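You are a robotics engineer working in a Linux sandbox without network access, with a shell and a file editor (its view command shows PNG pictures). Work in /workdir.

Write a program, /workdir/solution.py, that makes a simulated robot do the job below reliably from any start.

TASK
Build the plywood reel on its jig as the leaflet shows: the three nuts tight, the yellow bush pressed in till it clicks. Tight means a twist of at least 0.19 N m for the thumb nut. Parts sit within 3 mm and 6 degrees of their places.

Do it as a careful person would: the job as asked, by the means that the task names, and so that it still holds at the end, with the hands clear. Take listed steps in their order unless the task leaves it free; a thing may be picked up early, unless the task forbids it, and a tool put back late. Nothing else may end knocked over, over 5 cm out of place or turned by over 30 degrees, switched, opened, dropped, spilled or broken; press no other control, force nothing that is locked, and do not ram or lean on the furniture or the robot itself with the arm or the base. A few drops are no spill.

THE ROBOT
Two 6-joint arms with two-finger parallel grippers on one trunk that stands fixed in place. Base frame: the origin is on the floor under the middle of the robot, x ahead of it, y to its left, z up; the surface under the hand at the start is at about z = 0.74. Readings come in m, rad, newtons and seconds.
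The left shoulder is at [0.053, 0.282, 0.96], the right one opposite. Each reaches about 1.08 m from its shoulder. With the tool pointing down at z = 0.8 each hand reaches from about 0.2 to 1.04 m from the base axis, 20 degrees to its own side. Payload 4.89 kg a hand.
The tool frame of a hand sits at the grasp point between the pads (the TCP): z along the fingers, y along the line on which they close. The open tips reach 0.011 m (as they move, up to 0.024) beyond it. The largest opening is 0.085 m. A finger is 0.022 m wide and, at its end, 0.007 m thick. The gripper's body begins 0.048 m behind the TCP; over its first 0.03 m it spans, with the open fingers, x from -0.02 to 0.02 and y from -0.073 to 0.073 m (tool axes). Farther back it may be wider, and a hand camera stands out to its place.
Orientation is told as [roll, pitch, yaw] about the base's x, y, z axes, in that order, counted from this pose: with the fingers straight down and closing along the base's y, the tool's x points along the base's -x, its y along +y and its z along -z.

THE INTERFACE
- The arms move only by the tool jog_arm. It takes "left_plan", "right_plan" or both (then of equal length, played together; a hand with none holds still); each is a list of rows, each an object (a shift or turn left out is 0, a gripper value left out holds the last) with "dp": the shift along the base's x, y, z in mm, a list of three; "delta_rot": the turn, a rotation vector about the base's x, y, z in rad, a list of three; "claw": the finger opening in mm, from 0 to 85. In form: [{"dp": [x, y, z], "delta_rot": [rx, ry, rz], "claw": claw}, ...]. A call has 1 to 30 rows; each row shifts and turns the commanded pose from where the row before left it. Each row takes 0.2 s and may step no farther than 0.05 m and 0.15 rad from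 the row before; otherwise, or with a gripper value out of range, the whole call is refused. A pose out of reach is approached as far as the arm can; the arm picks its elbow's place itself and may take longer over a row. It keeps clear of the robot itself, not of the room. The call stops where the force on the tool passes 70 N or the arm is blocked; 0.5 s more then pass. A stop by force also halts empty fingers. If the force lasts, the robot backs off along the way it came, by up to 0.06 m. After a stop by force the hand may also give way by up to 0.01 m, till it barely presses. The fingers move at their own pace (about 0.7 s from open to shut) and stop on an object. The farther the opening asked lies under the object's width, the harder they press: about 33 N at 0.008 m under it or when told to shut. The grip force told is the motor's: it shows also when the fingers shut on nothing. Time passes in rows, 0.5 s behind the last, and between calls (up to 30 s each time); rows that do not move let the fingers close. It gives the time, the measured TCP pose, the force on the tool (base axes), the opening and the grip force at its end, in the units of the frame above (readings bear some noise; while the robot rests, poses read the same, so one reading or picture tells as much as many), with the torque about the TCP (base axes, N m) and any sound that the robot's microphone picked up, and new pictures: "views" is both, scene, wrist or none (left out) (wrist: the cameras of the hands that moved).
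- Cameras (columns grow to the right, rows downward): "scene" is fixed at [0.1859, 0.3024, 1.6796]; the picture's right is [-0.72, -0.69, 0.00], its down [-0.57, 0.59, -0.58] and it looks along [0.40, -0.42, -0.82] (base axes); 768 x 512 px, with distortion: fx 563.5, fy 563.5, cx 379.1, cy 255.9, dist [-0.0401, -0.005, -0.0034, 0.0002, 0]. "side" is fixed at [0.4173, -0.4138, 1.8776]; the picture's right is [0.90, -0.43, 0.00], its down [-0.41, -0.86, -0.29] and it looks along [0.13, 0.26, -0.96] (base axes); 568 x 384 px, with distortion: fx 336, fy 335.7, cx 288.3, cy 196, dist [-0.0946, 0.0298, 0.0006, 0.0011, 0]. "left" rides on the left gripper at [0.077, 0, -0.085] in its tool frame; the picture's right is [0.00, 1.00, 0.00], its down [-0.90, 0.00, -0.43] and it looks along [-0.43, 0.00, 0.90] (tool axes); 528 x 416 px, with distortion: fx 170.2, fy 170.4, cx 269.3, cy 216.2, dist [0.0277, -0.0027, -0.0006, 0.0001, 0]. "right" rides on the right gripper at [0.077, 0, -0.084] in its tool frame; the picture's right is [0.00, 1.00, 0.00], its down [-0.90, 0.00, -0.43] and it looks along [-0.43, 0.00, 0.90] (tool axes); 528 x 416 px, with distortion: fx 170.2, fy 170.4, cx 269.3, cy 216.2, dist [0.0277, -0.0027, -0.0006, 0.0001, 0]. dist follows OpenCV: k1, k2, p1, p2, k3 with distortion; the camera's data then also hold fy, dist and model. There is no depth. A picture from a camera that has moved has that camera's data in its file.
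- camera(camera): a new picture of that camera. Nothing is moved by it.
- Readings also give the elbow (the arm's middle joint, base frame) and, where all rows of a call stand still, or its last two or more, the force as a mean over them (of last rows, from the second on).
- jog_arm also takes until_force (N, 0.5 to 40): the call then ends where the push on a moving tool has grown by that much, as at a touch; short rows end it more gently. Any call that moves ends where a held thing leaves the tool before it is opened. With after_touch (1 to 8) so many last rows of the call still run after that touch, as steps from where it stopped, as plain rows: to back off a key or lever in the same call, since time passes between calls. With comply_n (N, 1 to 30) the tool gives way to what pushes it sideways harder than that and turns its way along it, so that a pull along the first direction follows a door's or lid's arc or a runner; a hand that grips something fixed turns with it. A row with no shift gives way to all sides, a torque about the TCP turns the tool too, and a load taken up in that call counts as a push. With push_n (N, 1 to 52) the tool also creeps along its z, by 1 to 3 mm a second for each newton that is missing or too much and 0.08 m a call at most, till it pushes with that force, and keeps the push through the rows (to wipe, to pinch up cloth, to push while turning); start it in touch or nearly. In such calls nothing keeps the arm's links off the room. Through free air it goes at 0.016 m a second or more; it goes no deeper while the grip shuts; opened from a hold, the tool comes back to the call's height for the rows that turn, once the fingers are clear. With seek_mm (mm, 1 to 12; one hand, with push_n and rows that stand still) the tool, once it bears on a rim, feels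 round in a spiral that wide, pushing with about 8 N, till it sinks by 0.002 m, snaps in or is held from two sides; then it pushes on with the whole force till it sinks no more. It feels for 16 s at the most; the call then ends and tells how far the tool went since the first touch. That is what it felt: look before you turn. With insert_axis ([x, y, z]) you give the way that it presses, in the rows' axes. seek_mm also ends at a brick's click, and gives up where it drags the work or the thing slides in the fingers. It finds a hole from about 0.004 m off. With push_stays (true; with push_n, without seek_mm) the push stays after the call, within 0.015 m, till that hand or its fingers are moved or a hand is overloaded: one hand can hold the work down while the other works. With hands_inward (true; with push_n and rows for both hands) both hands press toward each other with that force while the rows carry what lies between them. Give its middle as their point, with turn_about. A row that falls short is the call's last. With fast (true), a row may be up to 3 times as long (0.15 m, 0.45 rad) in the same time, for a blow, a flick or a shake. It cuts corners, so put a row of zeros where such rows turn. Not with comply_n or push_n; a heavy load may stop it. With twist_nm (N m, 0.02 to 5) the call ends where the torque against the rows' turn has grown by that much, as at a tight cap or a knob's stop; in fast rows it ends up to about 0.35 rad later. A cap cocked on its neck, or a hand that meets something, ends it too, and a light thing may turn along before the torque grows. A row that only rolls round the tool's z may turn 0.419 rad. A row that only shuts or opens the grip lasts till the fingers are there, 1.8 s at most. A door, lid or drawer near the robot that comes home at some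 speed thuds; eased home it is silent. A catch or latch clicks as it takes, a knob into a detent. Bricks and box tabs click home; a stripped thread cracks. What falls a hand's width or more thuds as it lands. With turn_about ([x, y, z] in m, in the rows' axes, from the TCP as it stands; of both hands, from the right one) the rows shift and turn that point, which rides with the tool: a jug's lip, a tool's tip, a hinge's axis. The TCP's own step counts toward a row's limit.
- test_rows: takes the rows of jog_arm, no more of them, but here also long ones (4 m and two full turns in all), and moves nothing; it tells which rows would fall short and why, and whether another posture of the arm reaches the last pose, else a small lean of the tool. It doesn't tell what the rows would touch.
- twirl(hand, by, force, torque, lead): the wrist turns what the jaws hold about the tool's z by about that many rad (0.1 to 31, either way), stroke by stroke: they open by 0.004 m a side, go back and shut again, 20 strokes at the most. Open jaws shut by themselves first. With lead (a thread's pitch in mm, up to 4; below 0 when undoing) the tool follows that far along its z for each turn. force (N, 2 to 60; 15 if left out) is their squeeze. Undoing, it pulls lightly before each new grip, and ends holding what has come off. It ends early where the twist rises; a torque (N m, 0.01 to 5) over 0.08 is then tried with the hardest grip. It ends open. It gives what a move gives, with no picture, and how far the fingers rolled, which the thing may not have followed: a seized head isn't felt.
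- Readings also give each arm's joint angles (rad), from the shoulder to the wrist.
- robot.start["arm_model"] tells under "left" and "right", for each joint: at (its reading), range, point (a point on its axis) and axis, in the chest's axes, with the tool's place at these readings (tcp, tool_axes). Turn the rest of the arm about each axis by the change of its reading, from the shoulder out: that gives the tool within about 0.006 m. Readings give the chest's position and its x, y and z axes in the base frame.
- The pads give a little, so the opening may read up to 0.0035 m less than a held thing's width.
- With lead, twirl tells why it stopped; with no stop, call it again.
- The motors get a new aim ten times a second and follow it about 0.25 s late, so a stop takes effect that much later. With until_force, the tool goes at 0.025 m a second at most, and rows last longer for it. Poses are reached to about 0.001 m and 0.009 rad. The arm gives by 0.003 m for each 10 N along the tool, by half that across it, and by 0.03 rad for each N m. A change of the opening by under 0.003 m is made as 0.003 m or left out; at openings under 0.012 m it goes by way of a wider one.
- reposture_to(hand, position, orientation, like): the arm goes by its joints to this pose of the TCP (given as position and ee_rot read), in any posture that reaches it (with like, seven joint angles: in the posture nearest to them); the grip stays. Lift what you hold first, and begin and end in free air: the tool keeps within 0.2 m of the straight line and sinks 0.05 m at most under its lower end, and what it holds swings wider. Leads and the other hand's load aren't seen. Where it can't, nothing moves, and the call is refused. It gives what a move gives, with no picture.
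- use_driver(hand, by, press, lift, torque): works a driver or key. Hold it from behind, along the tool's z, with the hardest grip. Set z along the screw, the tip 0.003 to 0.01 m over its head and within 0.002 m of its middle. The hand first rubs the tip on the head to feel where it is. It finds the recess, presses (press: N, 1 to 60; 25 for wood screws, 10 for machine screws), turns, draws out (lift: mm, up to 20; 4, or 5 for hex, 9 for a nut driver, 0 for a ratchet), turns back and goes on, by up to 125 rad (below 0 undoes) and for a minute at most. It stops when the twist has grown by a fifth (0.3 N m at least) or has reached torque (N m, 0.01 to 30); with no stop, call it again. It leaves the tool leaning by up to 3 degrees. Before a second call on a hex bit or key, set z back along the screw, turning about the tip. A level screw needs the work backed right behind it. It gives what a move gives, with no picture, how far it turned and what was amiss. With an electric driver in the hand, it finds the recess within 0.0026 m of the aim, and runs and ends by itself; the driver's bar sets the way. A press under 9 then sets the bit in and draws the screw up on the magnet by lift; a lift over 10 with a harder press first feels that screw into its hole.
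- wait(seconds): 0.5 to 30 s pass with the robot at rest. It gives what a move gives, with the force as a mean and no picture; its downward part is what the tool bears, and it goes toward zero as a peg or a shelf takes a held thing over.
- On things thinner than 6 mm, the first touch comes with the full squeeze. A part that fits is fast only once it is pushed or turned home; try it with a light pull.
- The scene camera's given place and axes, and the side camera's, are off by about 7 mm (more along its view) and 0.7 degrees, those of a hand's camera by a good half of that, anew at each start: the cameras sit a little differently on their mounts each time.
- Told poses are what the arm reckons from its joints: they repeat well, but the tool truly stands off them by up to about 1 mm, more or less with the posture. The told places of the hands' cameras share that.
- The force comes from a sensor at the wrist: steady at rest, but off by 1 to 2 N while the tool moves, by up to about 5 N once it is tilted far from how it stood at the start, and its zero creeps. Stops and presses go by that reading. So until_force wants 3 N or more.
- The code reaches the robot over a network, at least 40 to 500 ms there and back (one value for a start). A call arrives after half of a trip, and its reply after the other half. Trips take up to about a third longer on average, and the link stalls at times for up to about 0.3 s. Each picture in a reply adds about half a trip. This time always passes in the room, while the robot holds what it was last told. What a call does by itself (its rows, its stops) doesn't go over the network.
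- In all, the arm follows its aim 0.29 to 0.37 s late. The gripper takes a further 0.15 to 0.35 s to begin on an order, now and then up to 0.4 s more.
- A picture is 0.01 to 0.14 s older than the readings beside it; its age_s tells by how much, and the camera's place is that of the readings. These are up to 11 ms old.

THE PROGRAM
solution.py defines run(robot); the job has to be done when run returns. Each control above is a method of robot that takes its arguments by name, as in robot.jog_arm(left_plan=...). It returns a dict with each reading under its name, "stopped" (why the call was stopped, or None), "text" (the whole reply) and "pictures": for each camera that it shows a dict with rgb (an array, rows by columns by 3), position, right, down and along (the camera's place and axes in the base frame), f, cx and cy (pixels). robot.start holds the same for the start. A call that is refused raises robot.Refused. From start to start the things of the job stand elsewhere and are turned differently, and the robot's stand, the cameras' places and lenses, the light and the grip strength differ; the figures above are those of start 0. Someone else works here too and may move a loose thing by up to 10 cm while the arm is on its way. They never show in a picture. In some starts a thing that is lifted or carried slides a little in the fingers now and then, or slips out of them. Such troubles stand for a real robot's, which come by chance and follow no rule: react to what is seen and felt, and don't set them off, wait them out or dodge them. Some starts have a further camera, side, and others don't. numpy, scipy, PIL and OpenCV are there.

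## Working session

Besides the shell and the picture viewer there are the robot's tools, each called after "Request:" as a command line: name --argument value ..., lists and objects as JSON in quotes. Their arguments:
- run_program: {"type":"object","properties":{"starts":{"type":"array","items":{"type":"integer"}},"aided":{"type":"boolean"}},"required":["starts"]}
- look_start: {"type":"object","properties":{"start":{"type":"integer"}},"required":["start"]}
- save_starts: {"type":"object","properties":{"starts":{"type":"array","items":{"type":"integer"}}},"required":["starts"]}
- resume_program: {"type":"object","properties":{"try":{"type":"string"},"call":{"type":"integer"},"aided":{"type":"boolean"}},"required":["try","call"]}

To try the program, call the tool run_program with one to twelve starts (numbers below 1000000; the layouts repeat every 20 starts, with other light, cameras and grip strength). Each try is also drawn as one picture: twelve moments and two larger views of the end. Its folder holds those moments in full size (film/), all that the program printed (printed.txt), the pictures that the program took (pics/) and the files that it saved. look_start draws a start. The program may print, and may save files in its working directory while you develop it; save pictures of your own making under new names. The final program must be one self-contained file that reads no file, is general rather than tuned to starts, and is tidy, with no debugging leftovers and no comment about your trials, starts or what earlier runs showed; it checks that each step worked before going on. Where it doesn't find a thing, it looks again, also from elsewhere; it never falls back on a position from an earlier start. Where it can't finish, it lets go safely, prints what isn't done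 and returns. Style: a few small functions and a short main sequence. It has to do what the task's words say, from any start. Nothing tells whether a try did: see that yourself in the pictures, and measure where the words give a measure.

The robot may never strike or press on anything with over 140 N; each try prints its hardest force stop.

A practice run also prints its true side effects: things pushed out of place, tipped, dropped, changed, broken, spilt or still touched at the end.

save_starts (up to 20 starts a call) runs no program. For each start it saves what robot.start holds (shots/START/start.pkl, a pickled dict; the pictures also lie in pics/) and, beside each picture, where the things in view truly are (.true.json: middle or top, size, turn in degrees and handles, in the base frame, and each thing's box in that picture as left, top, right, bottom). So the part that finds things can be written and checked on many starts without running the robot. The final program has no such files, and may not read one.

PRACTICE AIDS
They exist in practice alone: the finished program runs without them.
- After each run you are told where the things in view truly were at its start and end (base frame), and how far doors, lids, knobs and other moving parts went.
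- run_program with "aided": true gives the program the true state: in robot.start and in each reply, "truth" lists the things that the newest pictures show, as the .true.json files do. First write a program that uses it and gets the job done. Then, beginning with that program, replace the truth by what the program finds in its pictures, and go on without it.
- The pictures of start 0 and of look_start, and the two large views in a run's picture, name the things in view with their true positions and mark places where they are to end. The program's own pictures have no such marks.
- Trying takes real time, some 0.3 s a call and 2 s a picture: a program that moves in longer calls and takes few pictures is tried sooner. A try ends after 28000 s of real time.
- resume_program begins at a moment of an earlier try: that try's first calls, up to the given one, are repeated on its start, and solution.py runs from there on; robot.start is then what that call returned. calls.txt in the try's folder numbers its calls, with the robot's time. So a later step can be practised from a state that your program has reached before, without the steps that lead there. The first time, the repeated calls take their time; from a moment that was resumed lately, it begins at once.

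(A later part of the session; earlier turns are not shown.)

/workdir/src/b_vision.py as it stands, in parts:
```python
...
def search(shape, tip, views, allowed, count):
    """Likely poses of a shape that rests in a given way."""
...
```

Request:
run_program --starts '[81,82,83,87,88,95]' --aided true

```text
start 81: the program ran to its end; ended at 420 s after 181 calls; force stops 0; side effects: none; picture: runs/015_start81/film.png
truly, at the start (base frame, m): barrel stave middle [0.523, 0.295, 0.796], turned 0.0 degrees; barrel stave middle [0.523, 0.195, 0.796], turned 0.0 degrees; barrel stave middle [0.585, 0.295, 0.796], turned 0.0 degrees; barrel stave middle [0.585, 0.195, 0.796], turned 0.0 degrees; barrel stave middle [0.647, 0.295, 0.796], turned 0.0 degrees; barrel stave middle [0.647, 0.195, 0.796], turned 0.0 degrees; arbor tube middle [0.457, 0.322, 0.79], turned 95.0 degrees; upper reel flange middle [0.618, -0.342, 0.759], turned -83.0 degrees; thumb nut middle [0.744, -0.099, 0.75], turned 106.0 degrees; thumb nut middle [0.426, -0.403, 0.75], turned -2.0 degrees; thumb nut middle [0.404, -0.211, 0.75], turned 87.0 degrees; arbor bush middle [0.469, 0.19, 0.752], turned 42.0 degrees; lower reel flange middle [0.575, -0.05, 0.818], turned -90.0 degrees; leaflet middle [0.918, -0.073, 0.873], turned -91.0 degrees
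truly, at the end (base frame, m): barrel stave middle [0.523, 0.295, 0.796], turned 0.0 degrees; barrel stave middle [0.56, 0.024, 0.811], turned -89.0 degrees; barrel stave middle [0.585, 0.295, 0.796], turned 0.0 degrees; barrel stave middle [0.655, 0.027, 0.771], turned 16.0 degrees; barrel stave middle [0.647, 0.295, 0.796], turned 0.0 degrees; barrel stave middle [0.636, -0.027, 0.821], turned 37.0 degrees; arbor tube middle [0.575, -0.05, 0.806], turned 98.0 degrees; upper reel flange middle [0.618, -0.342, 0.759], turned -83.0 degrees; thumb nut middle [0.744, -0.099, 0.75], turned 106.0 degrees; thumb nut middle [0.426, -0.403, 0.75], turned -2.0 degrees; thumb nut middle [0.404, -0.211, 0.75], turned 87.0 degrees; arbor bush middle [0.469, 0.19, 0.752], turned 42.0 degrees; lower reel flange middle [0.575, -0.05, 0.818], turned -90.0 degrees; leaflet middle [0.918, -0.073, 0.873], turned -91.0 degrees
 step)], opening, touch)
           ~~~~~~~~~~~^^^^^^^^^^^^^^^^^^^^^^^^^^^^^^^^^^^^^^^^^^^^^^^^^^^^^^^^^^^^^^^^^^^^^^^^^^^^^^^
  File "solution.py", line 455, in follow
    raise Retry(f"the {self.side} arm did not get where it was sent")
<run_path>.Retry: the left arm did not get where it was sent

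retries 1 real 409 s

start 82: the program ran to its end; ended at 975 s after 453 calls; force stops 0; side effects: none; picture: runs/015_start82/film.png
truly, at the start (base frame, m): barrel stave middle [0.623, 0.395, 0.796], turned 0.0 degrees; barrel stave middle [0.623, 0.295, 0.796], turned 0.0 degrees; barrel stave middle [0.685, 0.395, 0.796], turned 0.0 degrees; barrel stave middle [0.685, 0.295, 0.796], turned 0.0 degrees; barrel stave middle [0.747, 0.395, 0.796], turned 0.0 degrees; barrel stave middle [0.747, 0.295, 0.796], turned 0.0 degrees; arbor tube middle [0.501, 0.133, 0.79], turned 174.0 degrees; upper reel flange middle [0.729, -0.297, 0.759], turned 176.0 degrees; thumb nut middle [0.509, -0.086, 0.75], turned -109.0 degrees; thumb nut middle [0.549, -0.307, 0.75], turned 0.0 degrees; thumb nut middle [0.625, -0.125, 0.75], turned 44.0 degrees; arbor bush middle [0.803, 0.413, 0.752], turned 12.0 degrees; lower reel flange middle [0.675, 0.05, 0.818], turned -90.0 degrees
truly, at the end (base frame, m): barrel stave middle [0.674, 0.116, 0.806], turned 90.0 degrees; barrel stave middle [0.674, -0.016, 0.806], turned -90.0 degrees; barrel stave middle [0.617, 0.017, 0.806], turned -150.0 degrees; barrel stave middle [0.776, 0.221, 0.756], turned 90.0 degrees; barrel stave middle [0.597, 0.18, 0.763], turned -62.0 degrees; barrel stave middle [0.763, 0.297, 0.795], turned -1.0 degrees; arbor tube middle [0.674, 0.051, 0.806], turned 174.0 degrees; upper reel flange middle [0.674, 0.051, 0.869], turned 150.0 degrees; thumb nut middle [0.597, 0.031, 0.878], turned -113.0 degrees; thumb nut middle [1.001, -0.503, 0.753], turned -50.0 degrees; thumb nut middle [0.696, -0.007, 0.878], turned 18.0 degrees; arbor bush middle [0.841, 0.408,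 0.752], turned -138.0 degrees; lower reel flange middle [0.674, 0.05, 0.818], turned -90.0 degrees; leaflet middle [0.983, 0.139, 0.873], turned -102.0 degrees
retries 1 real 796 s

start 83: the program ran to its end; ended at 832 s after 385 calls; force stops 3, the hardest at 97 N; side effects: none; picture: runs/015_start83/film.png
truly, at the start (base frame, m): barrel stave middle [0.573, 0.345, 0.796], turned 0.0 degrees; barrel stave middle [0.573, 0.245, 0.796], turned 0.0 degrees; barrel stave middle [0.635, 0.345, 0.796], turned 0.0 degrees; barrel stave middle [0.635, 0.245, 0.796], turned 0.0 degrees; barrel stave middle [0.697, 0.345, 0.796], turned 0.0 degrees; barrel stave middle [0.697, 0.245, 0.796], turned 0.0 degrees; arbor tube middle [0.455, 0.291, 0.79], turned -171.0 degrees; upper reel flange middle [0.642, -0.336, 0.759], turned -80.0 degrees; thumb nut middle [0.565, -0.157, 0.75], turned 153.0 degrees; thumb nut middle [0.446, -0.004, 0.75], turned 141.0 degrees; thumb nut middle [0.458, -0.157, 0.75], turned 179.0 degrees; arbor bush middle [0.773, 0.245, 0.752], turned -127.0 degrees; lower reel flange middle [0.625, 0.0, 0.818], turned -90.0 degrees; leaflet middle [0.971, -0.009, 0.873], turned -100.0 degrees
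truly, at the end (base frame, m): barrel stave middle [0.447, 0.152, 0.749], turned 167.0 degrees; barrel stave middle [0.625, -0.062, 0.806], turned -89.0 degrees; barrel stave middle [0.567, -0.032, 0.806], turned -150.0 degrees; barrel stave middle [0.768, 0.029, 0.763], turned 180.0 degrees; barrel stave middle [0.557, 0.042, 0.806], turned 150.0 degrees; barrel stave middle [0.682, 0.034, 0.806], turned 30.0 degrees; arbor tube middle [0.623, -0.007, 0.807], turned -173.0 degrees; upper reel flange middle [0.638, -0.158, 0.815], turned -88.0 degrees; thumb nut middle [0.446, -0.004, 0.75], turned 141.0 degrees; thumb nut middle [0.458, -0.157, 0.75], turned 179.0 degrees; arbor bush middle [0.644, 0.026, 0.774], turned -124.0 degrees; lower reel flange middle [0.625, 0.001, 0.818], turned -90.0 degrees; leaflet middle [0.971, -0.009, 0.873], turned -100.0 degrees
retries 3 real 700 s

start 87: the program ran to its end; ended at 1059 s after 571 calls; force stops 0; side effects: dm tube was dropped, not set down; dm nut2 was dropped, not set down; dm nut1 was dropped, not set down; picture: runs/015_start87/film.png
truly, at the start (base frame, m): barrel stave middle [0.623, 0.195, 0.796], turned 0.0 degrees; barrel stave middle [0.623, 0.095, 0.796], turned 0.0 degrees; barrel stave middle [0.685, 0.195, 0.796], turned 0.0 degrees; barrel stave middle [0.685, 0.095, 0.796], turned 0.0 degrees; barrel stave middle [0.747, 0.195, 0.796], turned 0.0 degrees; barrel stave middle [0.747, 0.095, 0.796], turned 0.0 degrees; arbor tube middle [0.54, 0.083, 0.79], turned -178.0 degrees; upper reel flange middle [0.8, -0.56, 0.759], turned 159.0 degrees; thumb nut middle [0.76, -0.305, 0.75], turned -166.0 degrees; thumb nut middle [0.599, -0.448, 0.75], turned 9.0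 degrees; thumb nut middle [0.554, -0.5, 0.75], turned -31.0 degrees; arbor bush middle [0.906, 0.173, 0.752], turned -18.0 degrees; lower reel flange middle [0.675, -0.15, 0.818], turned -90.0 degrees; leaflet middle [0.922, -0.14, 0.873], turned -93.0 degrees
truly, at the end (base frame, m): 
retries 1 real 831 s

start 88: the program ran to its end; ended at 471 s after 186 calls; force stops 0; side effects: none; picture: runs/015_start88/film.png
truly, at the start (base frame, m): barrel stave middle [0.673, 0.295, 0.796], turned 0.0 degrees; barrel stave middle [0.673, 0.195, 0.796], turned 0.0 degrees; barrel stave middle [0.735, 0.295, 0.796], turned 0.0 degrees; barrel stave middle [0.735, 0.195, 0.796], turned 0.0 degrees; barrel stave middle [0.797, 0.295, 0.796], turned 0.0 degrees; barrel stave middle [0.797, 0.195, 0.796], turned 0.0 degrees; arbor tube middle [0.707, 0.378, 0.79], turned -51.0 degrees; upper reel flange middle [0.753, -0.367, 0.759], turned -64.0 degrees; thumb nut middle [0.552, -0.186, 0.75], turned 129.0 degrees; thumb nut middle [0.55, -0.273, 0.75], turned 44.0 degrees; thumb nut middle [0.557, -0.141, 0.75], turned -88.0 degrees; arbor bush middle [0.64, 0.113, 0.752], turned 118.0 degrees; lower reel flange middle [0.725, -0.05, 0.818], turned -90.0 degrees
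truly, at the end (base frame, m): barrel stave middle [0.673, 0.295, 0.796], turned 0.0 degrees; barrel stave middle [0.745, 0.019, 0.771], turned -134.0 degrees; barrel stave middle [0.735, 0.295, 0.796], turned 0.0 degrees; barrel stave middle [0.765, -0.047, 0.812], turned -48.0 degrees; barrel stave middle [0.797, 0.295, 0.796], turned 0.0 degrees; barrel stave middle [0.854, -0.002, 0.766], turned -147.0 degrees; arbor tube middle [0.725, -0.05, 0.806], turned -113.0 degrees; upper reel flange middle [0.753, -0.367, 0.759], turned -64.0 degrees; thumb nut middle [0.552, -0.186, 0.75], turned 129.0 degrees; thumb nut middle [0.55, -0.273, 0.75], turned 44.0 degrees; thumb nut middle [0.557, -0.141, 0.75], turned -88.0 degrees; arbor bush middle [0.64, 0.113, 0.752], turned 118.0 degrees; lower reel flange middle [0.725, -0.051, 0.818], turned -90.0 degrees; leaflet middle [1.038, -0.009, 0.873], turned -91.0 degrees
 step)], opening, touch)
           ~~~~~~~~~~~^^^^^^^^^^^^^^^^^^^^^^^^^^^^^^^^^^^^^^^^^^^^^^^^^^^^^^^^^^^^^^^^^^^^^^^^^^^^^^^
  File "solution.py", line 455, in follow
    raise Retry(f"the {self.side} arm did not get where it was sent")
<run_path>.Retry: the left arm did not get where it was sent

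retries 1 real 425 s

start 95: the program ran to its end; ended at 665 s after 314 calls; force stops 0; side effects: none; picture: runs/015_start95/film.png
truly, at the start (base frame, m): barrel stave middle [0.723, 0.295, 0.796], turned 0.0 degrees; barrel stave middle [0.723, 0.195, 0.796], turned 0.0 degrees; barrel stave middle [0.785, 0.295, 0.796], turned 0.0 degrees; barrel stave middle [0.785, 0.195, 0.796], turned 0.0 degrees; barrel stave middle [0.847, 0.295, 0.796], turned 0.0 degrees; barrel stave middle [0.847, 0.195, 0.796], turned 0.0 degrees; arbor tube middle [0.791, 0.107, 0.79], turned -66.0 degrees; upper reel flange middle [0.841, -0.334, 0.759], turned -171.0 degrees; thumb nut middle [0.6, -0.085, 0.75], turned -176.0 degrees; thumb nut middle [0.637, -0.273, 0.75], turned 64.0 degrees; thumb nut middle [0.657, -0.359, 0.75], turned 10.0 degrees; arbor bush middle [0.637, 0.343, 0.752], turned 178.0 degrees; lower reel flange middle [0.775, -0.05, 0.818], turned -90.0 degrees
truly, at the end (base frame, m): barrel stave middle [0.669, 0.082, 0.76], turned 95.0 degrees; barrel stave middle [0.809, 0.207, 0.782], turned 2.0 degrees; barrel stave middle [0.718, -0.084, 0.806], turned -150.0 degrees; barrel stave middle [0.768, 0.194, 0.795], turned 0.0 degrees; barrel stave middle [0.685, 0.06, 0.782], turned -4.0 degrees; barrel stave middle [0.863, 0.197, 0.795], turned -1.0 degrees; arbor tube middle [0.783, 0.02, 0.812], turned -48.0 degrees; upper reel flange middle [0.776, -0.051, 0.875], turned 150.0 degrees; thumb nut middle [0.6, -0.085, 0.75], turned -176.0 degrees; thumb nut middle [0.637, -0.273, 0.75], turned 64.0 degrees; thumb nut middle [0.657, -0.359, 0.75], turned 10.0 degrees; arbor bush middle [0.637, 0.343, 0.752],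 turned 178.0 degrees; lower reel flange middle [0.776, -0.05, 0.818], turned -90.0 degrees; leaflet middle [1.042, 0.054, 0.873], turned -91.0 degrees
retries 3 real 648 s
```

```bash
cd /workdir
for s in 81 82 83 87 88 95; do echo "== $s"; grep "DROP\|RETRY\|short" runs/015_start$s/log.txt | cut -c1-260; done
```

```text
== 81
#81 t215 DROP stave 1 1 9 thud
#130 t315 DROP stave 2 5 13 thud
#179 t416 short <-0.8 3.0 -5.2|-1.3 -0.5 -0.1> ()
#179 t416 RETRY the left arm did not get where it was sent
#181 t419 short <0.8 -3.2 6.7|0.9 0.4 0.0> ()
== 82
#85 t225 DROP stave 1 1 9 thud
#143 t344 RETRY the stave is not where it was
#203 t451 DROP stave 6 18 21 thud
#270 t596 DROP nut 1 3 6 
#321 t703 DROP nut 2 4 7 
#368 t798 DROP nut 3 7 10 thud
#418 t901 DROP bush 0 11 thud
== 83
#62 t171 DROP tube 9 10 thud
#111 t274 DROP stave 1 1 9 thud
#216 t476 DROP stave 5 8 13 thud
#287 t618 DROP upper flange 5 10 
#326 t704 RETRY the right arm was stopped: stopped in row 11 (right hand): the force on the tool passed its limit at 92 N (the readings are from after the stop); the commanded pose is now the measured one
#330 t712 RETRY the right arm was stopped: stopped in row 4 (right hand): the force on the tool passed its limit at 97 N (the readings are from after the stop); the commanded pose is now the measured one
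#334 t721 RETRY the right arm was stopped: stopped in row 4 (right hand): the force on the tool passed its limit at 70 N (the readings are from after the stop); the commanded pose is now the measured one
#350 t757 DROP bush 7 9 thud
== 87
#64 t162 DROP tube 7 8 thud
#113 t251 DROP stave 1 8 9 thud
#162 t342 DROP stave 2 8 13 thud
#211 t427 DROP stave 3 2 7 thud
#259 t511 DROP stave 4 0 21 thud
#310 t605 DROP stave 5 4 13 thud
#381 t728 DROP upper flange 9 13 
#421 t801 RETRY the nut is not where it was
#435 t822 DROP nut 2 1 10 thud
#483 t904 DROP nut 3 0 10 thud
#534 t994 DROP bush 1 12 thud
== 88
#87 t242 DROP stave 1 7 9 
#136 t358 DROP stave 2 6 13 thud
#184 t466 short <2.5 1.9 -6.2|0.1 0.1 0.3> ()
#184 t466 RETRY the left arm did not get where it was sent
#186 t471 short <-5.7 -3.1 6.0|0.4 -0.7 -0.1> ()
== 95
#61 t159 DROP tube 2 5 thud
#108 t245 DROP stave 1 2 9 thud
#150 t329 RETRY the stave is not where it was
#155 t340 RETRY the stave is not where it was
#190 t400 DROP stave 5 6 13 
#239 t496 DROP stave 6 19 21 thud
#312 t662 RETRY the upper flange does not go into its seat
```

```bash
cd /workdir && ls && wc -l src/*.py && cat build.py
```

```text
build.py
pics
runs
shots
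solution.py
src
start0
tmp
  165 src/a_geometry.py
  202 src/b_vision.py
  138 src/c_hand.py
  209 src/d_cell.py
  252 src/e_steps.py
   58 src/z_dev.py
 1024 total
import sys, glob
final = 'final' in sys.argv
text = ''.join(open(f).read() for f in sorted(glob.glob('/workdir/src/[a-y]_*.py')))
if final:
    text = ''.join(l for l in text.splitlines(True) if not l.rstrip().endswith('# dev'))
else:
    text += open('/workdir/src/z_dev.py').read()
    for f in sys.argv[1:]: text += open(f).read()
compile(text, 'solution.py', 'exec')
open('/workdir/solution.py', 'w').write(text); print(len(text.splitlines()), 'lines')
```

```bash
cd /workdir && cat src/a_geometry.py src/b_vision.py
```

```text
"""Builds the plywood reel on its jig: tube, six staves, upper flange, three nuts, bush.

Parts are found with the hand cameras by fitting their edges. Poses are 4 x 4 matrices in
the base frame, in metres; the sizes of parts and gripper are written in millimetres.
"""
import itertools
import re
from collections import namedtuple

import cv2
import numpy as np
from scipy.spatial.transform import Rotation

MM = 0.001
DEG = np.pi / 180
TABLE = 0.74
UP = np.array([0.0, 0.0, 1.0])
inv, norm = np.linalg.inv, np.linalg.norm


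# ---------------------------------------------------------------- poses and shapes

def frame(position=(0, 0, 0), turn=(0, 0, 0)):
    pose = np.eye(4)
    pose[:3, :3] = Rotation.from_rotvec(turn).as_matrix()
    pose[:3, 3] = position
    return pose


def spin(angle):
    return frame(turn=(0, 0, angle))


def apply(pose, points):
    return np.asarray(points) @ pose[:3, :3].T + pose[:3, 3]


def rotvec(pose):
    return Rotation.from_matrix(pose[:3, :3]).as_rotvec()


def polar(radius, angle, z=0.0):
    return np.stack(np.broadcast_arrays(radius * np.cos(angle), radius * np.sin(angle), z), -1)


def spread(low, high, step, least=1):
    """The middles of equal pieces of a span."""
    count = max(least, round((high - low) / step))
    return low + (np.arange(count) + 0.5) * (high - low) / count


def grid(*axes):
    return np.stack(np.meshgrid(*axes, indexing="ij"), -1).reshape(-1, len(axes))


def block(low, high, step=5 * MM):
    return grid(*[np.linspace(a, b, int(np.ceil((b - a) / step)) + 1) for a, b in zip(low, high)])


Ring = namedtuple("Ring", "inner outer foot top half", defaults=[np.pi])


def outline(ring, z, face):
    """Edge samples round one flat face of a ring: point, that face's normal, the wall's normal."""
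    for radius, side in (ring.inner, -1), (ring.outer, 1):
        if radius:
            angle = spread(-ring.half, ring.half, np.sqrt(0.5 / radius), 12)
            yield polar(radius * MM, angle, z * MM), face * UP, polar(side, angle)
    for side in (-1, 1) if ring.half < np.pi else ():
        radii = spread(ring.inner + 1, ring.outer - 1, 2) * MM
        yield polar(radii, side * ring.half, z * MM), face * UP, polar(1, side * (ring.half + np.pi / 2))


def uprights(ring):
    """Edge samples along a ring's walls: its corners, and facets that show as its silhouette."""
    z = spread(ring.foot + 1, ring.top - 1, np.sqrt(ring.top - ring.foot) / 2) * MM
    for angle in spread(-ring.half, ring.half, 10 * DEG):
        yield polar(ring.outer * MM, angle, z), polar(1, angle - 5 * DEG), polar(1, angle + 5 * DEG)
    for side in (-1, 1) if ring.half < np.pi else ():
        for radius, wall in (ring.inner, -1), (ring.outer, 1):
            angle = side * ring.half
            yield polar(radius * MM, angle, z), polar(wall, angle), polar(1, angle + side * np.pi / 2)


class Shape:
    """A solid made of rings about its z axis, with cuts (pose, ring) let into its top face."""

    def __init__(self, name, colour, rings, cuts=(), symmetry=0.0):
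        self.name, self.colour, self.rings, self.symmetry = name, colour, rings, symmetry
        edges = [edge for ring in rings for edge in
                 (*outline(ring, ring.top, 1), *outline(ring, ring.foot, -1), *uprights(ring))]
        solid = sum(len(edge[0]) for edge in edges)
        edges += [(apply(pose, point), face, -wall @ pose[:3, :3].T)
                  for pose, ring in cuts for point, face, wall in outline(ring, ring.top, 1)]
        point, face, wall = edges = np.hstack([np.broadcast_arrays(*edge) for edge in edges])
        covered = self.contains(point + 0.5 * MM * (face - wall)) & (face[:, 2] != 0)
        hollow = (np.arange(len(point)) >= solid) | ((point * wall).sum(1) < 0) & (rings[0].half == np.pi)
        (self.point, self.face, self.wall), self.hollow = edges[:, ~covered], hollow[~covered]
        self.smooth = (self.face * self.wall).sum(1) > 0.9
        self.along = np.cross(self.face, self.wall)
        self.along /= norm(self.along, axis=1, keepdims=True)
        self.cloud = np.vstack([
            polar(radius * MM, np.linspace(-ring.half, ring.half, int(radius * ring.half / 2) + 2), z * MM)
            for ring in rings
            for radius in np.linspace(ring.inner, ring.outer, int((ring.outer - ring.inner) / 5) + 2)
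            for z in np.linspace(ring.foot, ring.top, int((ring.top - ring.foot) / 7) + 2)])
        self.box = np.array([self.cloud.min(0), self.cloud.max(0)])
        self.middle = self.box.mean(0)
        self.height = self.box[1, 2]

    def contains(self, points):
        x, y, z = np.moveaxis(points / MM, -1, 0)
        radius, angle = np.hypot(x, y), abs(np.arctan2(y, x))
        return np.any([(ring.inner < radius) & (radius < ring.outer) & (angle <= ring.half)
                       & (ring.foot < z) & (z < ring.top) for ring in self.rings], 0)

    def visible(self, eye):
        """Which edge samples show from an eye in the shape's frame, and which of their two faces do."""
        ray = eye - self.point
        ray /= norm(ray, axis=1, keepdims=True)
        face, wall = (self.face * ray).sum(1) > 0, (self.wall * ray).sum(1) > 0
        shown = np.flatnonzero(np.where(self.smooth, face != wall, face | wall))
        steps = np.geomspace(1, 90, 14)[:, None, None] * MM
        start = self.point[shown] + 0.3 * MM * (self.face[shown] + self.wall[shown])
        hidden = self.contains(start + steps * ray[shown]).any(0)
        shown = shown[~hidden & (face[shown] | ~self.hollow[shown])]
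        return shown, face[shown], wall[shown]


def holes(radius, first, size, z):
    return [(frame(polar(radius * MM, (first + k * 120) * DEG)), Ring(0, size, 0, z)) for k in range(3)]


STUD_CIRCLE = 56
POCKETS = [spin((30 + 60 * k) * DEG) for k in range(6)]
LOWER = Shape("lower flange", "wood", [Ring(16.3, 125, 0, 12)],
              [(pocket, Ring(64.5, 75.6, 0, 12, 28.5 * DEG)) for pocket in POCKETS] + holes(102, 60, 5.3, 12),
              120 * DEG)
UPPER = Shape("upper flange", "wood", [Ring(13.5, 125, 0, 18), Ring(13.5, 17.5, 18, 37.5)],
              holes(STUD_CIRCLE, 0, 3.6, 18) + holes(102, 60, 5.3, 18) + [(np.eye(4), Ring(0, 34.2, 0, 20))],
              120 * DEG)
STAVE = Shape("stave", "wood", [Ring(65, 74.8, 0, 99.8, 28.2 * DEG)], symmetry=360 * DEG)
TUBE = Shape("tube", "steel", [Ring(13.4, 16, 0, 99)])
NUT = Shape("nut", "brass", [Ring(3.3, 9.5, 0, 5), Ring(3.3, 12.2, 5, 21)])
BUSH = Shape("bush", "yellow", [Ring(10.2, 13.0, 0, 14), Ring(10.2, 17.8, 14, 25)])


def fingertip(opening):
    """How far the fingers reach beyond the TCP, in mm."""
    return np.sqrt(57.15 ** 2 - (opening / 2 - 5.3) ** 2) - 33.15


def gripper(opening):
    """Boxes (low corner, high corner) in the tool frame: fingers, body, plug, wrist, and last the camera."""
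    gap, tip = opening / 2, fingertip(opening)
    finger = [((-11, gap, tip - 19), (11, gap + 7.5, tip)),
              ((-11, gap, tip - 37), (11, gap + 11, tip - 19)),
              ((-14, gap + 2, tip - 45), (14, gap + 20, tip - 35)),
              ((-14, gap + 10, -52), (14, gap + 31, tip - 44)),
              ((-20, gap / 2 + 5, -52), (20, gap + 13, tip - 40)),
              ((-20, 7, -95), (20, 63 + opening / 8.5, -50))]
    boxes = finger + [((a, -e, c), (d, -b, f)) for (a, b, c), (d, e, f) in finger]
    boxes += [((-27, -42, -110), (20, 42, -58)), ((-59, -17, -127), (-18, 17, -81)), ((-39, -39, -170), (39, 39, -94)),
              ((-55, -55, -300), (55, 55, -170)), ((30, -22, -130), (102, 22, -75))]
    return np.array(boxes) * MM


# ---------------------------------------------------------------- pictures

def ramp(value, low, high):
    return np.clip((value - low) / (high - low), 0, 1)


def likeness(rgb, colour):
    """How much each pixel looks like a material, from 0 to 1."""
    red, green, blue = np.moveaxis(np.log(cv2.GaussianBlur(rgb.astype(np.float32), (0, 0), 0.7) + 8), -1, 0)
    warm, yellow = red - green, (red + green) / 2 - blue
    light = red - np.median(red[warm <= max(-0.25, warm.min())])
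    if colour == "wood":
        return ramp(warm, 0.0, 0.15) * ramp(yellow, 0.25, 0.4) * ramp(yellow, 1.1, 0.8) * ramp(light, -0.6, 1.3)
    if colour == "brass":
        return ramp(warm, -0.25, -0.05) * ramp(yellow, 0.45, 0.7) * ramp(warm - yellow / 2, 0.0, -0.12)
    if colour == "yellow":
        return ramp(warm, -0.15, 0.0) * ramp(yellow, 0.7, 1.1)
    if colour == "table":
        return ramp(warm, -0.12, -0.24)
    if colour == "paper":
        return ramp(warm, -0.14, -0.06) * ramp(yellow, 0.45, 0.25) * ramp(light, 0.5, 0.8)
    if colour == "dark":
        return ramp(abs(warm), 0.3, 0.15) * ramp(light, 0.6, 0.3)
    return ramp(light, -1.0, 0.8) * ramp(warm, 0.25, 0.1) * ramp(yellow, 0.6, 0.4) * 2


def sample(image, pixels, method=cv2.INTER_LINEAR):
    return cv2.remap(image, pixels.astype(np.float32), None, method, borderMode=cv2.BORDER_REPLICATE)


class View:
    """One picture of a hand camera, with the pose and opening of that hand."""

    def __init__(self, picture, told, hand):
        self.picture, self.told, self.hand, self.tool = picture, told, hand, hand.pose
        self.fingers = gripper(hand.opening)[:-2] + np.array([[-MM], [MM]])
        light = cv2.GaussianBlur((picture["rgb"] / np.float32(255)) ** 2.2, (0, 0), 0.6)
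        self.level = cv2.GaussianBlur(light.mean(2), (0, 0), 1.5) + 0.02
        self.slope = [cv2.Scharr(light, -1, *order, scale=1 / 32) for order in ((1, 0), (0, 1))]

    @property
    def camera(self):
        return self.told @ self.hand.mount

    def project(self, points, nudge=np.eye(4)):
        x, y, depth = np.moveaxis(apply(inv(self.camera @ nudge), points), -1, 0)
        x, y = (np.clip(value / np.maximum(depth, 1e-6), -2.2, 2.2) for value in (x, y))
        k1, k2, p1, p2, k3 = self.picture["dist"]
        r2 = x * x + y * y
        gain = 1 + r2 * (k1 + r2 * (k2 + r2 * k3))
        u = x * gain + 2 * p1 * x * y + p2 * (r2 + 2 * x * x)
        v = y * gain + p1 * (r2 + 2 * y * y) + 2 * p2 * x * y
        return np.stack([u * self.picture["f"] + self.picture["cx"], v * self.picture["fy"] + self.picture["cy"]], -1)

    def sees(self, points):
        """Which points lie in the picture and not behind the gripper."""
        pixels = self.project(points)
        seen = ((pixels > 3) & (pixels < np.array(self.level.shape[::-1]) - 4)).all(-1)
        eye = apply(inv(self.tool), self.camera[:3, 3])
        ray = apply(inv(self.tool), points[seen]) - eye
        crossings = (self.fingers - eye)[:, :, None] / np.where(ray == 0, 1e-9, ray)
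        enter, leave = crossings.min(1).max(-1), crossings.max(1).min(-1)
        seen[seen] = ~((enter < leave) & (enter < 1) & (leave > 0)).any(0)
        return seen

    def edges(self, shape, pose, reach):
        """Seeks each visible edge sample across its edge: (sample, normal, pixel found, shift, clarity)."""
        shown, face, wall = shape.visible(apply(inv(pose), self.camera[:3, 3]))
        points = apply(pose, shape.point[shown])
        keep = self.sees(points)
        shown, points, face, wall = shown[keep], points[keep], face[keep], wall[keep]
        if not len(shown):
            return shown, np.zeros((0, 2)), np.zeros((0, 2)), np.zeros(0), np.zeros(0)
        along, faces, walls = (vectors[shown] @ pose[:3, :3].T for vectors in (shape.along, shape.face, shape.wall))
        pixels = self.project(points)
        normal = (self.project(points + 0.1 * MM * along) - pixels) @ [[0, 1], [-1, 0]]
        normal /= norm(normal, axis=1, keepdims=True) + 1e-12
        # A face that is turned up is redder than its wall and than a hole in it.
        top = face & (faces[:, 2] > 0.8) & ~shape.smooth[shown]
        lit = top & (wall | shape.hollow[shown])
        inward = np.sign(((self.project(points - 0.1 * MM * walls) - pixels) * normal).sum(1))
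        shifts = np.arange(-reach - 0.5, reach + 0.6, 0.5)
        track = pixels[:, None] + shifts[:, None] * normal[:, None]
        slope = sum(sample(self.slope[k], track, cv2.INTER_CUBIC) * normal[:, k, None, None] for k in (0, 1))
        strength = np.where(lit[:, None], slope[..., 0] * inward[:, None], norm(slope, axis=2) / 1.3)
        before, here, after = strength[:, :-2], strength[:, 1:-1], strength[:, 2:]
        contrast = here / sample(self.level, track)[:, 1:-1] * ((here > before) & (here >= after))
        merit = np.sqrt(np.clip(contrast, 0, 0.6)) * np.exp(-0.5 * (shifts[1:-1] / reach) ** 2)
        best = np.arange(len(shown)), merit.argmax(1)
        bend = np.minimum(before[best] - 2 * here[best] + after[best], -1e-9)
        shift = shifts[1:-1][best[1]] + np.clip(0.25 * (before[best] - after[best]) / bend, -0.3, 0.3)
        clarity = ramp(contrast[best], 0.03, 0.12) * np.where(top, 1, 0.5)
        return shown, normal, pixels + shift[:, None] * normal, shift, clarity


def support(shape, pose, views, within=1.0):
    """How well the pictures bear out the shape's edges at this pose, from 0 to 1."""
    found = total = 0
    for view in views:
        shown, _, _, shift, clarity = view.edges(shape, pose, within + 0.5)
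        found += (clarity / (1 + (shift / within) ** 4)).sum()
        total += np.where((shape.face[shown] @ pose[2, :3] > 0.8) & ~shape.smooth[shown], 1, 0.5).sum()
    return found / (total + 5)


def refine(shape, pose, views, slack, axes=np.eye(4), reaches=(5, 3, 2, 1.5), hand=None):
    """Fits the pose to the edges. Slack: how far it may shift (mm) and turn (degrees) along the axes.

    With a hand given, the way that its camera sits on its mount is fitted too.
    """
    scale = np.multiply([*slack, 5, 5, 8, 0.6, 0.6, 0.6], ([MM] * 3 + [DEG] * 3) * 2)
    pivot = frame(apply(pose, shape.middle), rotvec(axes))
    local, mount = inv(pivot) @ pose, hand and hand.mount
    x = np.zeros(12 if hand else 6)

    def moved(x, first=0):
        return frame(*np.split(x[first:first + 6] * scale[first:first + 6], 2))

    def misses(x):
        nudge = inv(hand.mount) @ mount @ moved(x, 6) if hand else np.eye(4)
        return np.concatenate([
            ((view.project(apply(pivot @ moved(x) @ local, shape.point[shown]), nudge) - found) * normal).sum(1)
            for view, (shown, normal, found, _, _) in zip(views, seen)])

    for reach in reaches:
        seen = [view.edges(shape, pivot @ moved(x) @ local, reach) for view in views]
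        clarity = np.concatenate([edges[4] for edges in seen])
        miss = misses(x)
        slopes = np.column_stack([(misses(x + 0.01 * unit) - miss) / 0.01 for unit in np.eye(len(x))])
        step = np.zeros(len(x))
        for width in np.geomspace(reach, reach / 5, 6):
            weighted = slopes.T * clarity / (1 + ((miss + slopes @ step) / width) ** 2) / (reach / 2) ** 2
            step = -np.linalg.solve(weighted @ slopes + np.eye(len(x)), weighted @ miss + x)
        x += step
        if hand:
            hand.mount = mount @ moved(x, 6)
    return pivot @ moved(x) @ local


def best_of(shape, poses, views, within):
    return max(poses, key=lambda pose: support(shape, pose, views, within))


STEP = 3 * MM
ROWS, COLUMNS = np.arange(0.28, 1.16, STEP), np.arange(-0.85, 0.8, STEP)


def chart(views, colour, z):
    """A map of a material at one height: the mean over the pictures, the steepest counting most."""
    points = grid(ROWS, COLUMNS, [z]).reshape(len(ROWS), len(COLUMNS), 3).astype(np.float32)
    total = count = 0
    for view in views:
        ray = view.camera[:3, 3] - points
        weight = view.sees(points) * (ray[..., 2] / norm(ray, axis=-1)) ** 6
        total += weight * sample(likeness(view.picture["rgb"], colour), view.project(points))
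        count += weight
    return (total / (count + 0.005)).astype(np.float32)


def stamp_of(shape, rest):
    """The shape seen from above, 1 mm a pixel, as weights: plus inside it and minus around it."""
    cloud = apply(rest, shape.cloud)
    half = int(norm(cloud[:, :2], axis=1).max() / MM) + 8
    span = np.arange(-half, half + 1) * MM
    points = grid(span, span, spread(cloud[:, 2].min(), cloud[:, 2].max(), 3 * MM))
    inside = shape.contains(apply(inv(rest), points)).reshape(len(span), len(span), -1).any(2).astype(np.float32)
    around = cv2.dilate(inside, cv2.getStructuringElement(cv2.MORPH_ELLIPSE, (13, 13))) - inside
    return inside / inside.sum() - around / around.sum()


def peaks(image, stamp, yaws, allowed, count):
    """Where a stamp matches a chart best: a list of (score, shift and turn on the table)."""
    half = len(stamp) // 2
    span = np.arange(-(half // 3), half // 3 + 1) * STEP / MM
    points = grid(span, span, [0]).reshape(len(span), len(span), 3)
    soft = cv2.GaussianBlur(stamp.astype(np.float32), (0, 0), 1.2) * (STEP / MM) ** 2
    scores = np.array([cv2.filter2D(image, -1, sample(soft, apply(spin(-yaw), points)[..., 1::-1] + half))
                       for yaw in yaws])
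    best = scores.max(0) * allowed
    rows, columns = np.nonzero((best == cv2.dilate(best, np.ones((5, 5)))) & (best > 0.08))
    order = np.argsort(-best[rows, columns])[:count]
    return [(best[i, j], frame((ROWS[i], COLUMNS[j], 0), (0, 0, yaws[scores[:, i, j].argmax()])))
            for i, j in zip(rows[order], columns[order])]


def resting(shape, tip=0.0):
    """The shape on the table, its middle over the origin, tipped about the y axis."""
    pose = frame(turn=(0, tip, 0)) @ frame(-shape.middle)
    return frame((0, 0, TABLE - apply(pose, shape.cloud)[:, 2].min())) @ pose


def search(shape, tip, views, allowed, count):
    """Likely poses of a shape that rests in a given way."""
    rest = resting(shape, tip)
    upright = abs(rest[2, 2]) > 0.9
    widest = max(shape.rings, key=lambda ring: ring.outer)
    level = apply(rest, (0, 0, widest.top * MM) if tip == 0 else shape.middle)[2]
    yaws = [0.0] if upright and shape is not STAVE else np.arange(-180, 180, 8) * DEG
    found = peaks(chart(views, shape.colour, level), stamp_of(shape, rest), yaws, allowed, count)
    return [(score, place @ rest) for score, place in found]
```

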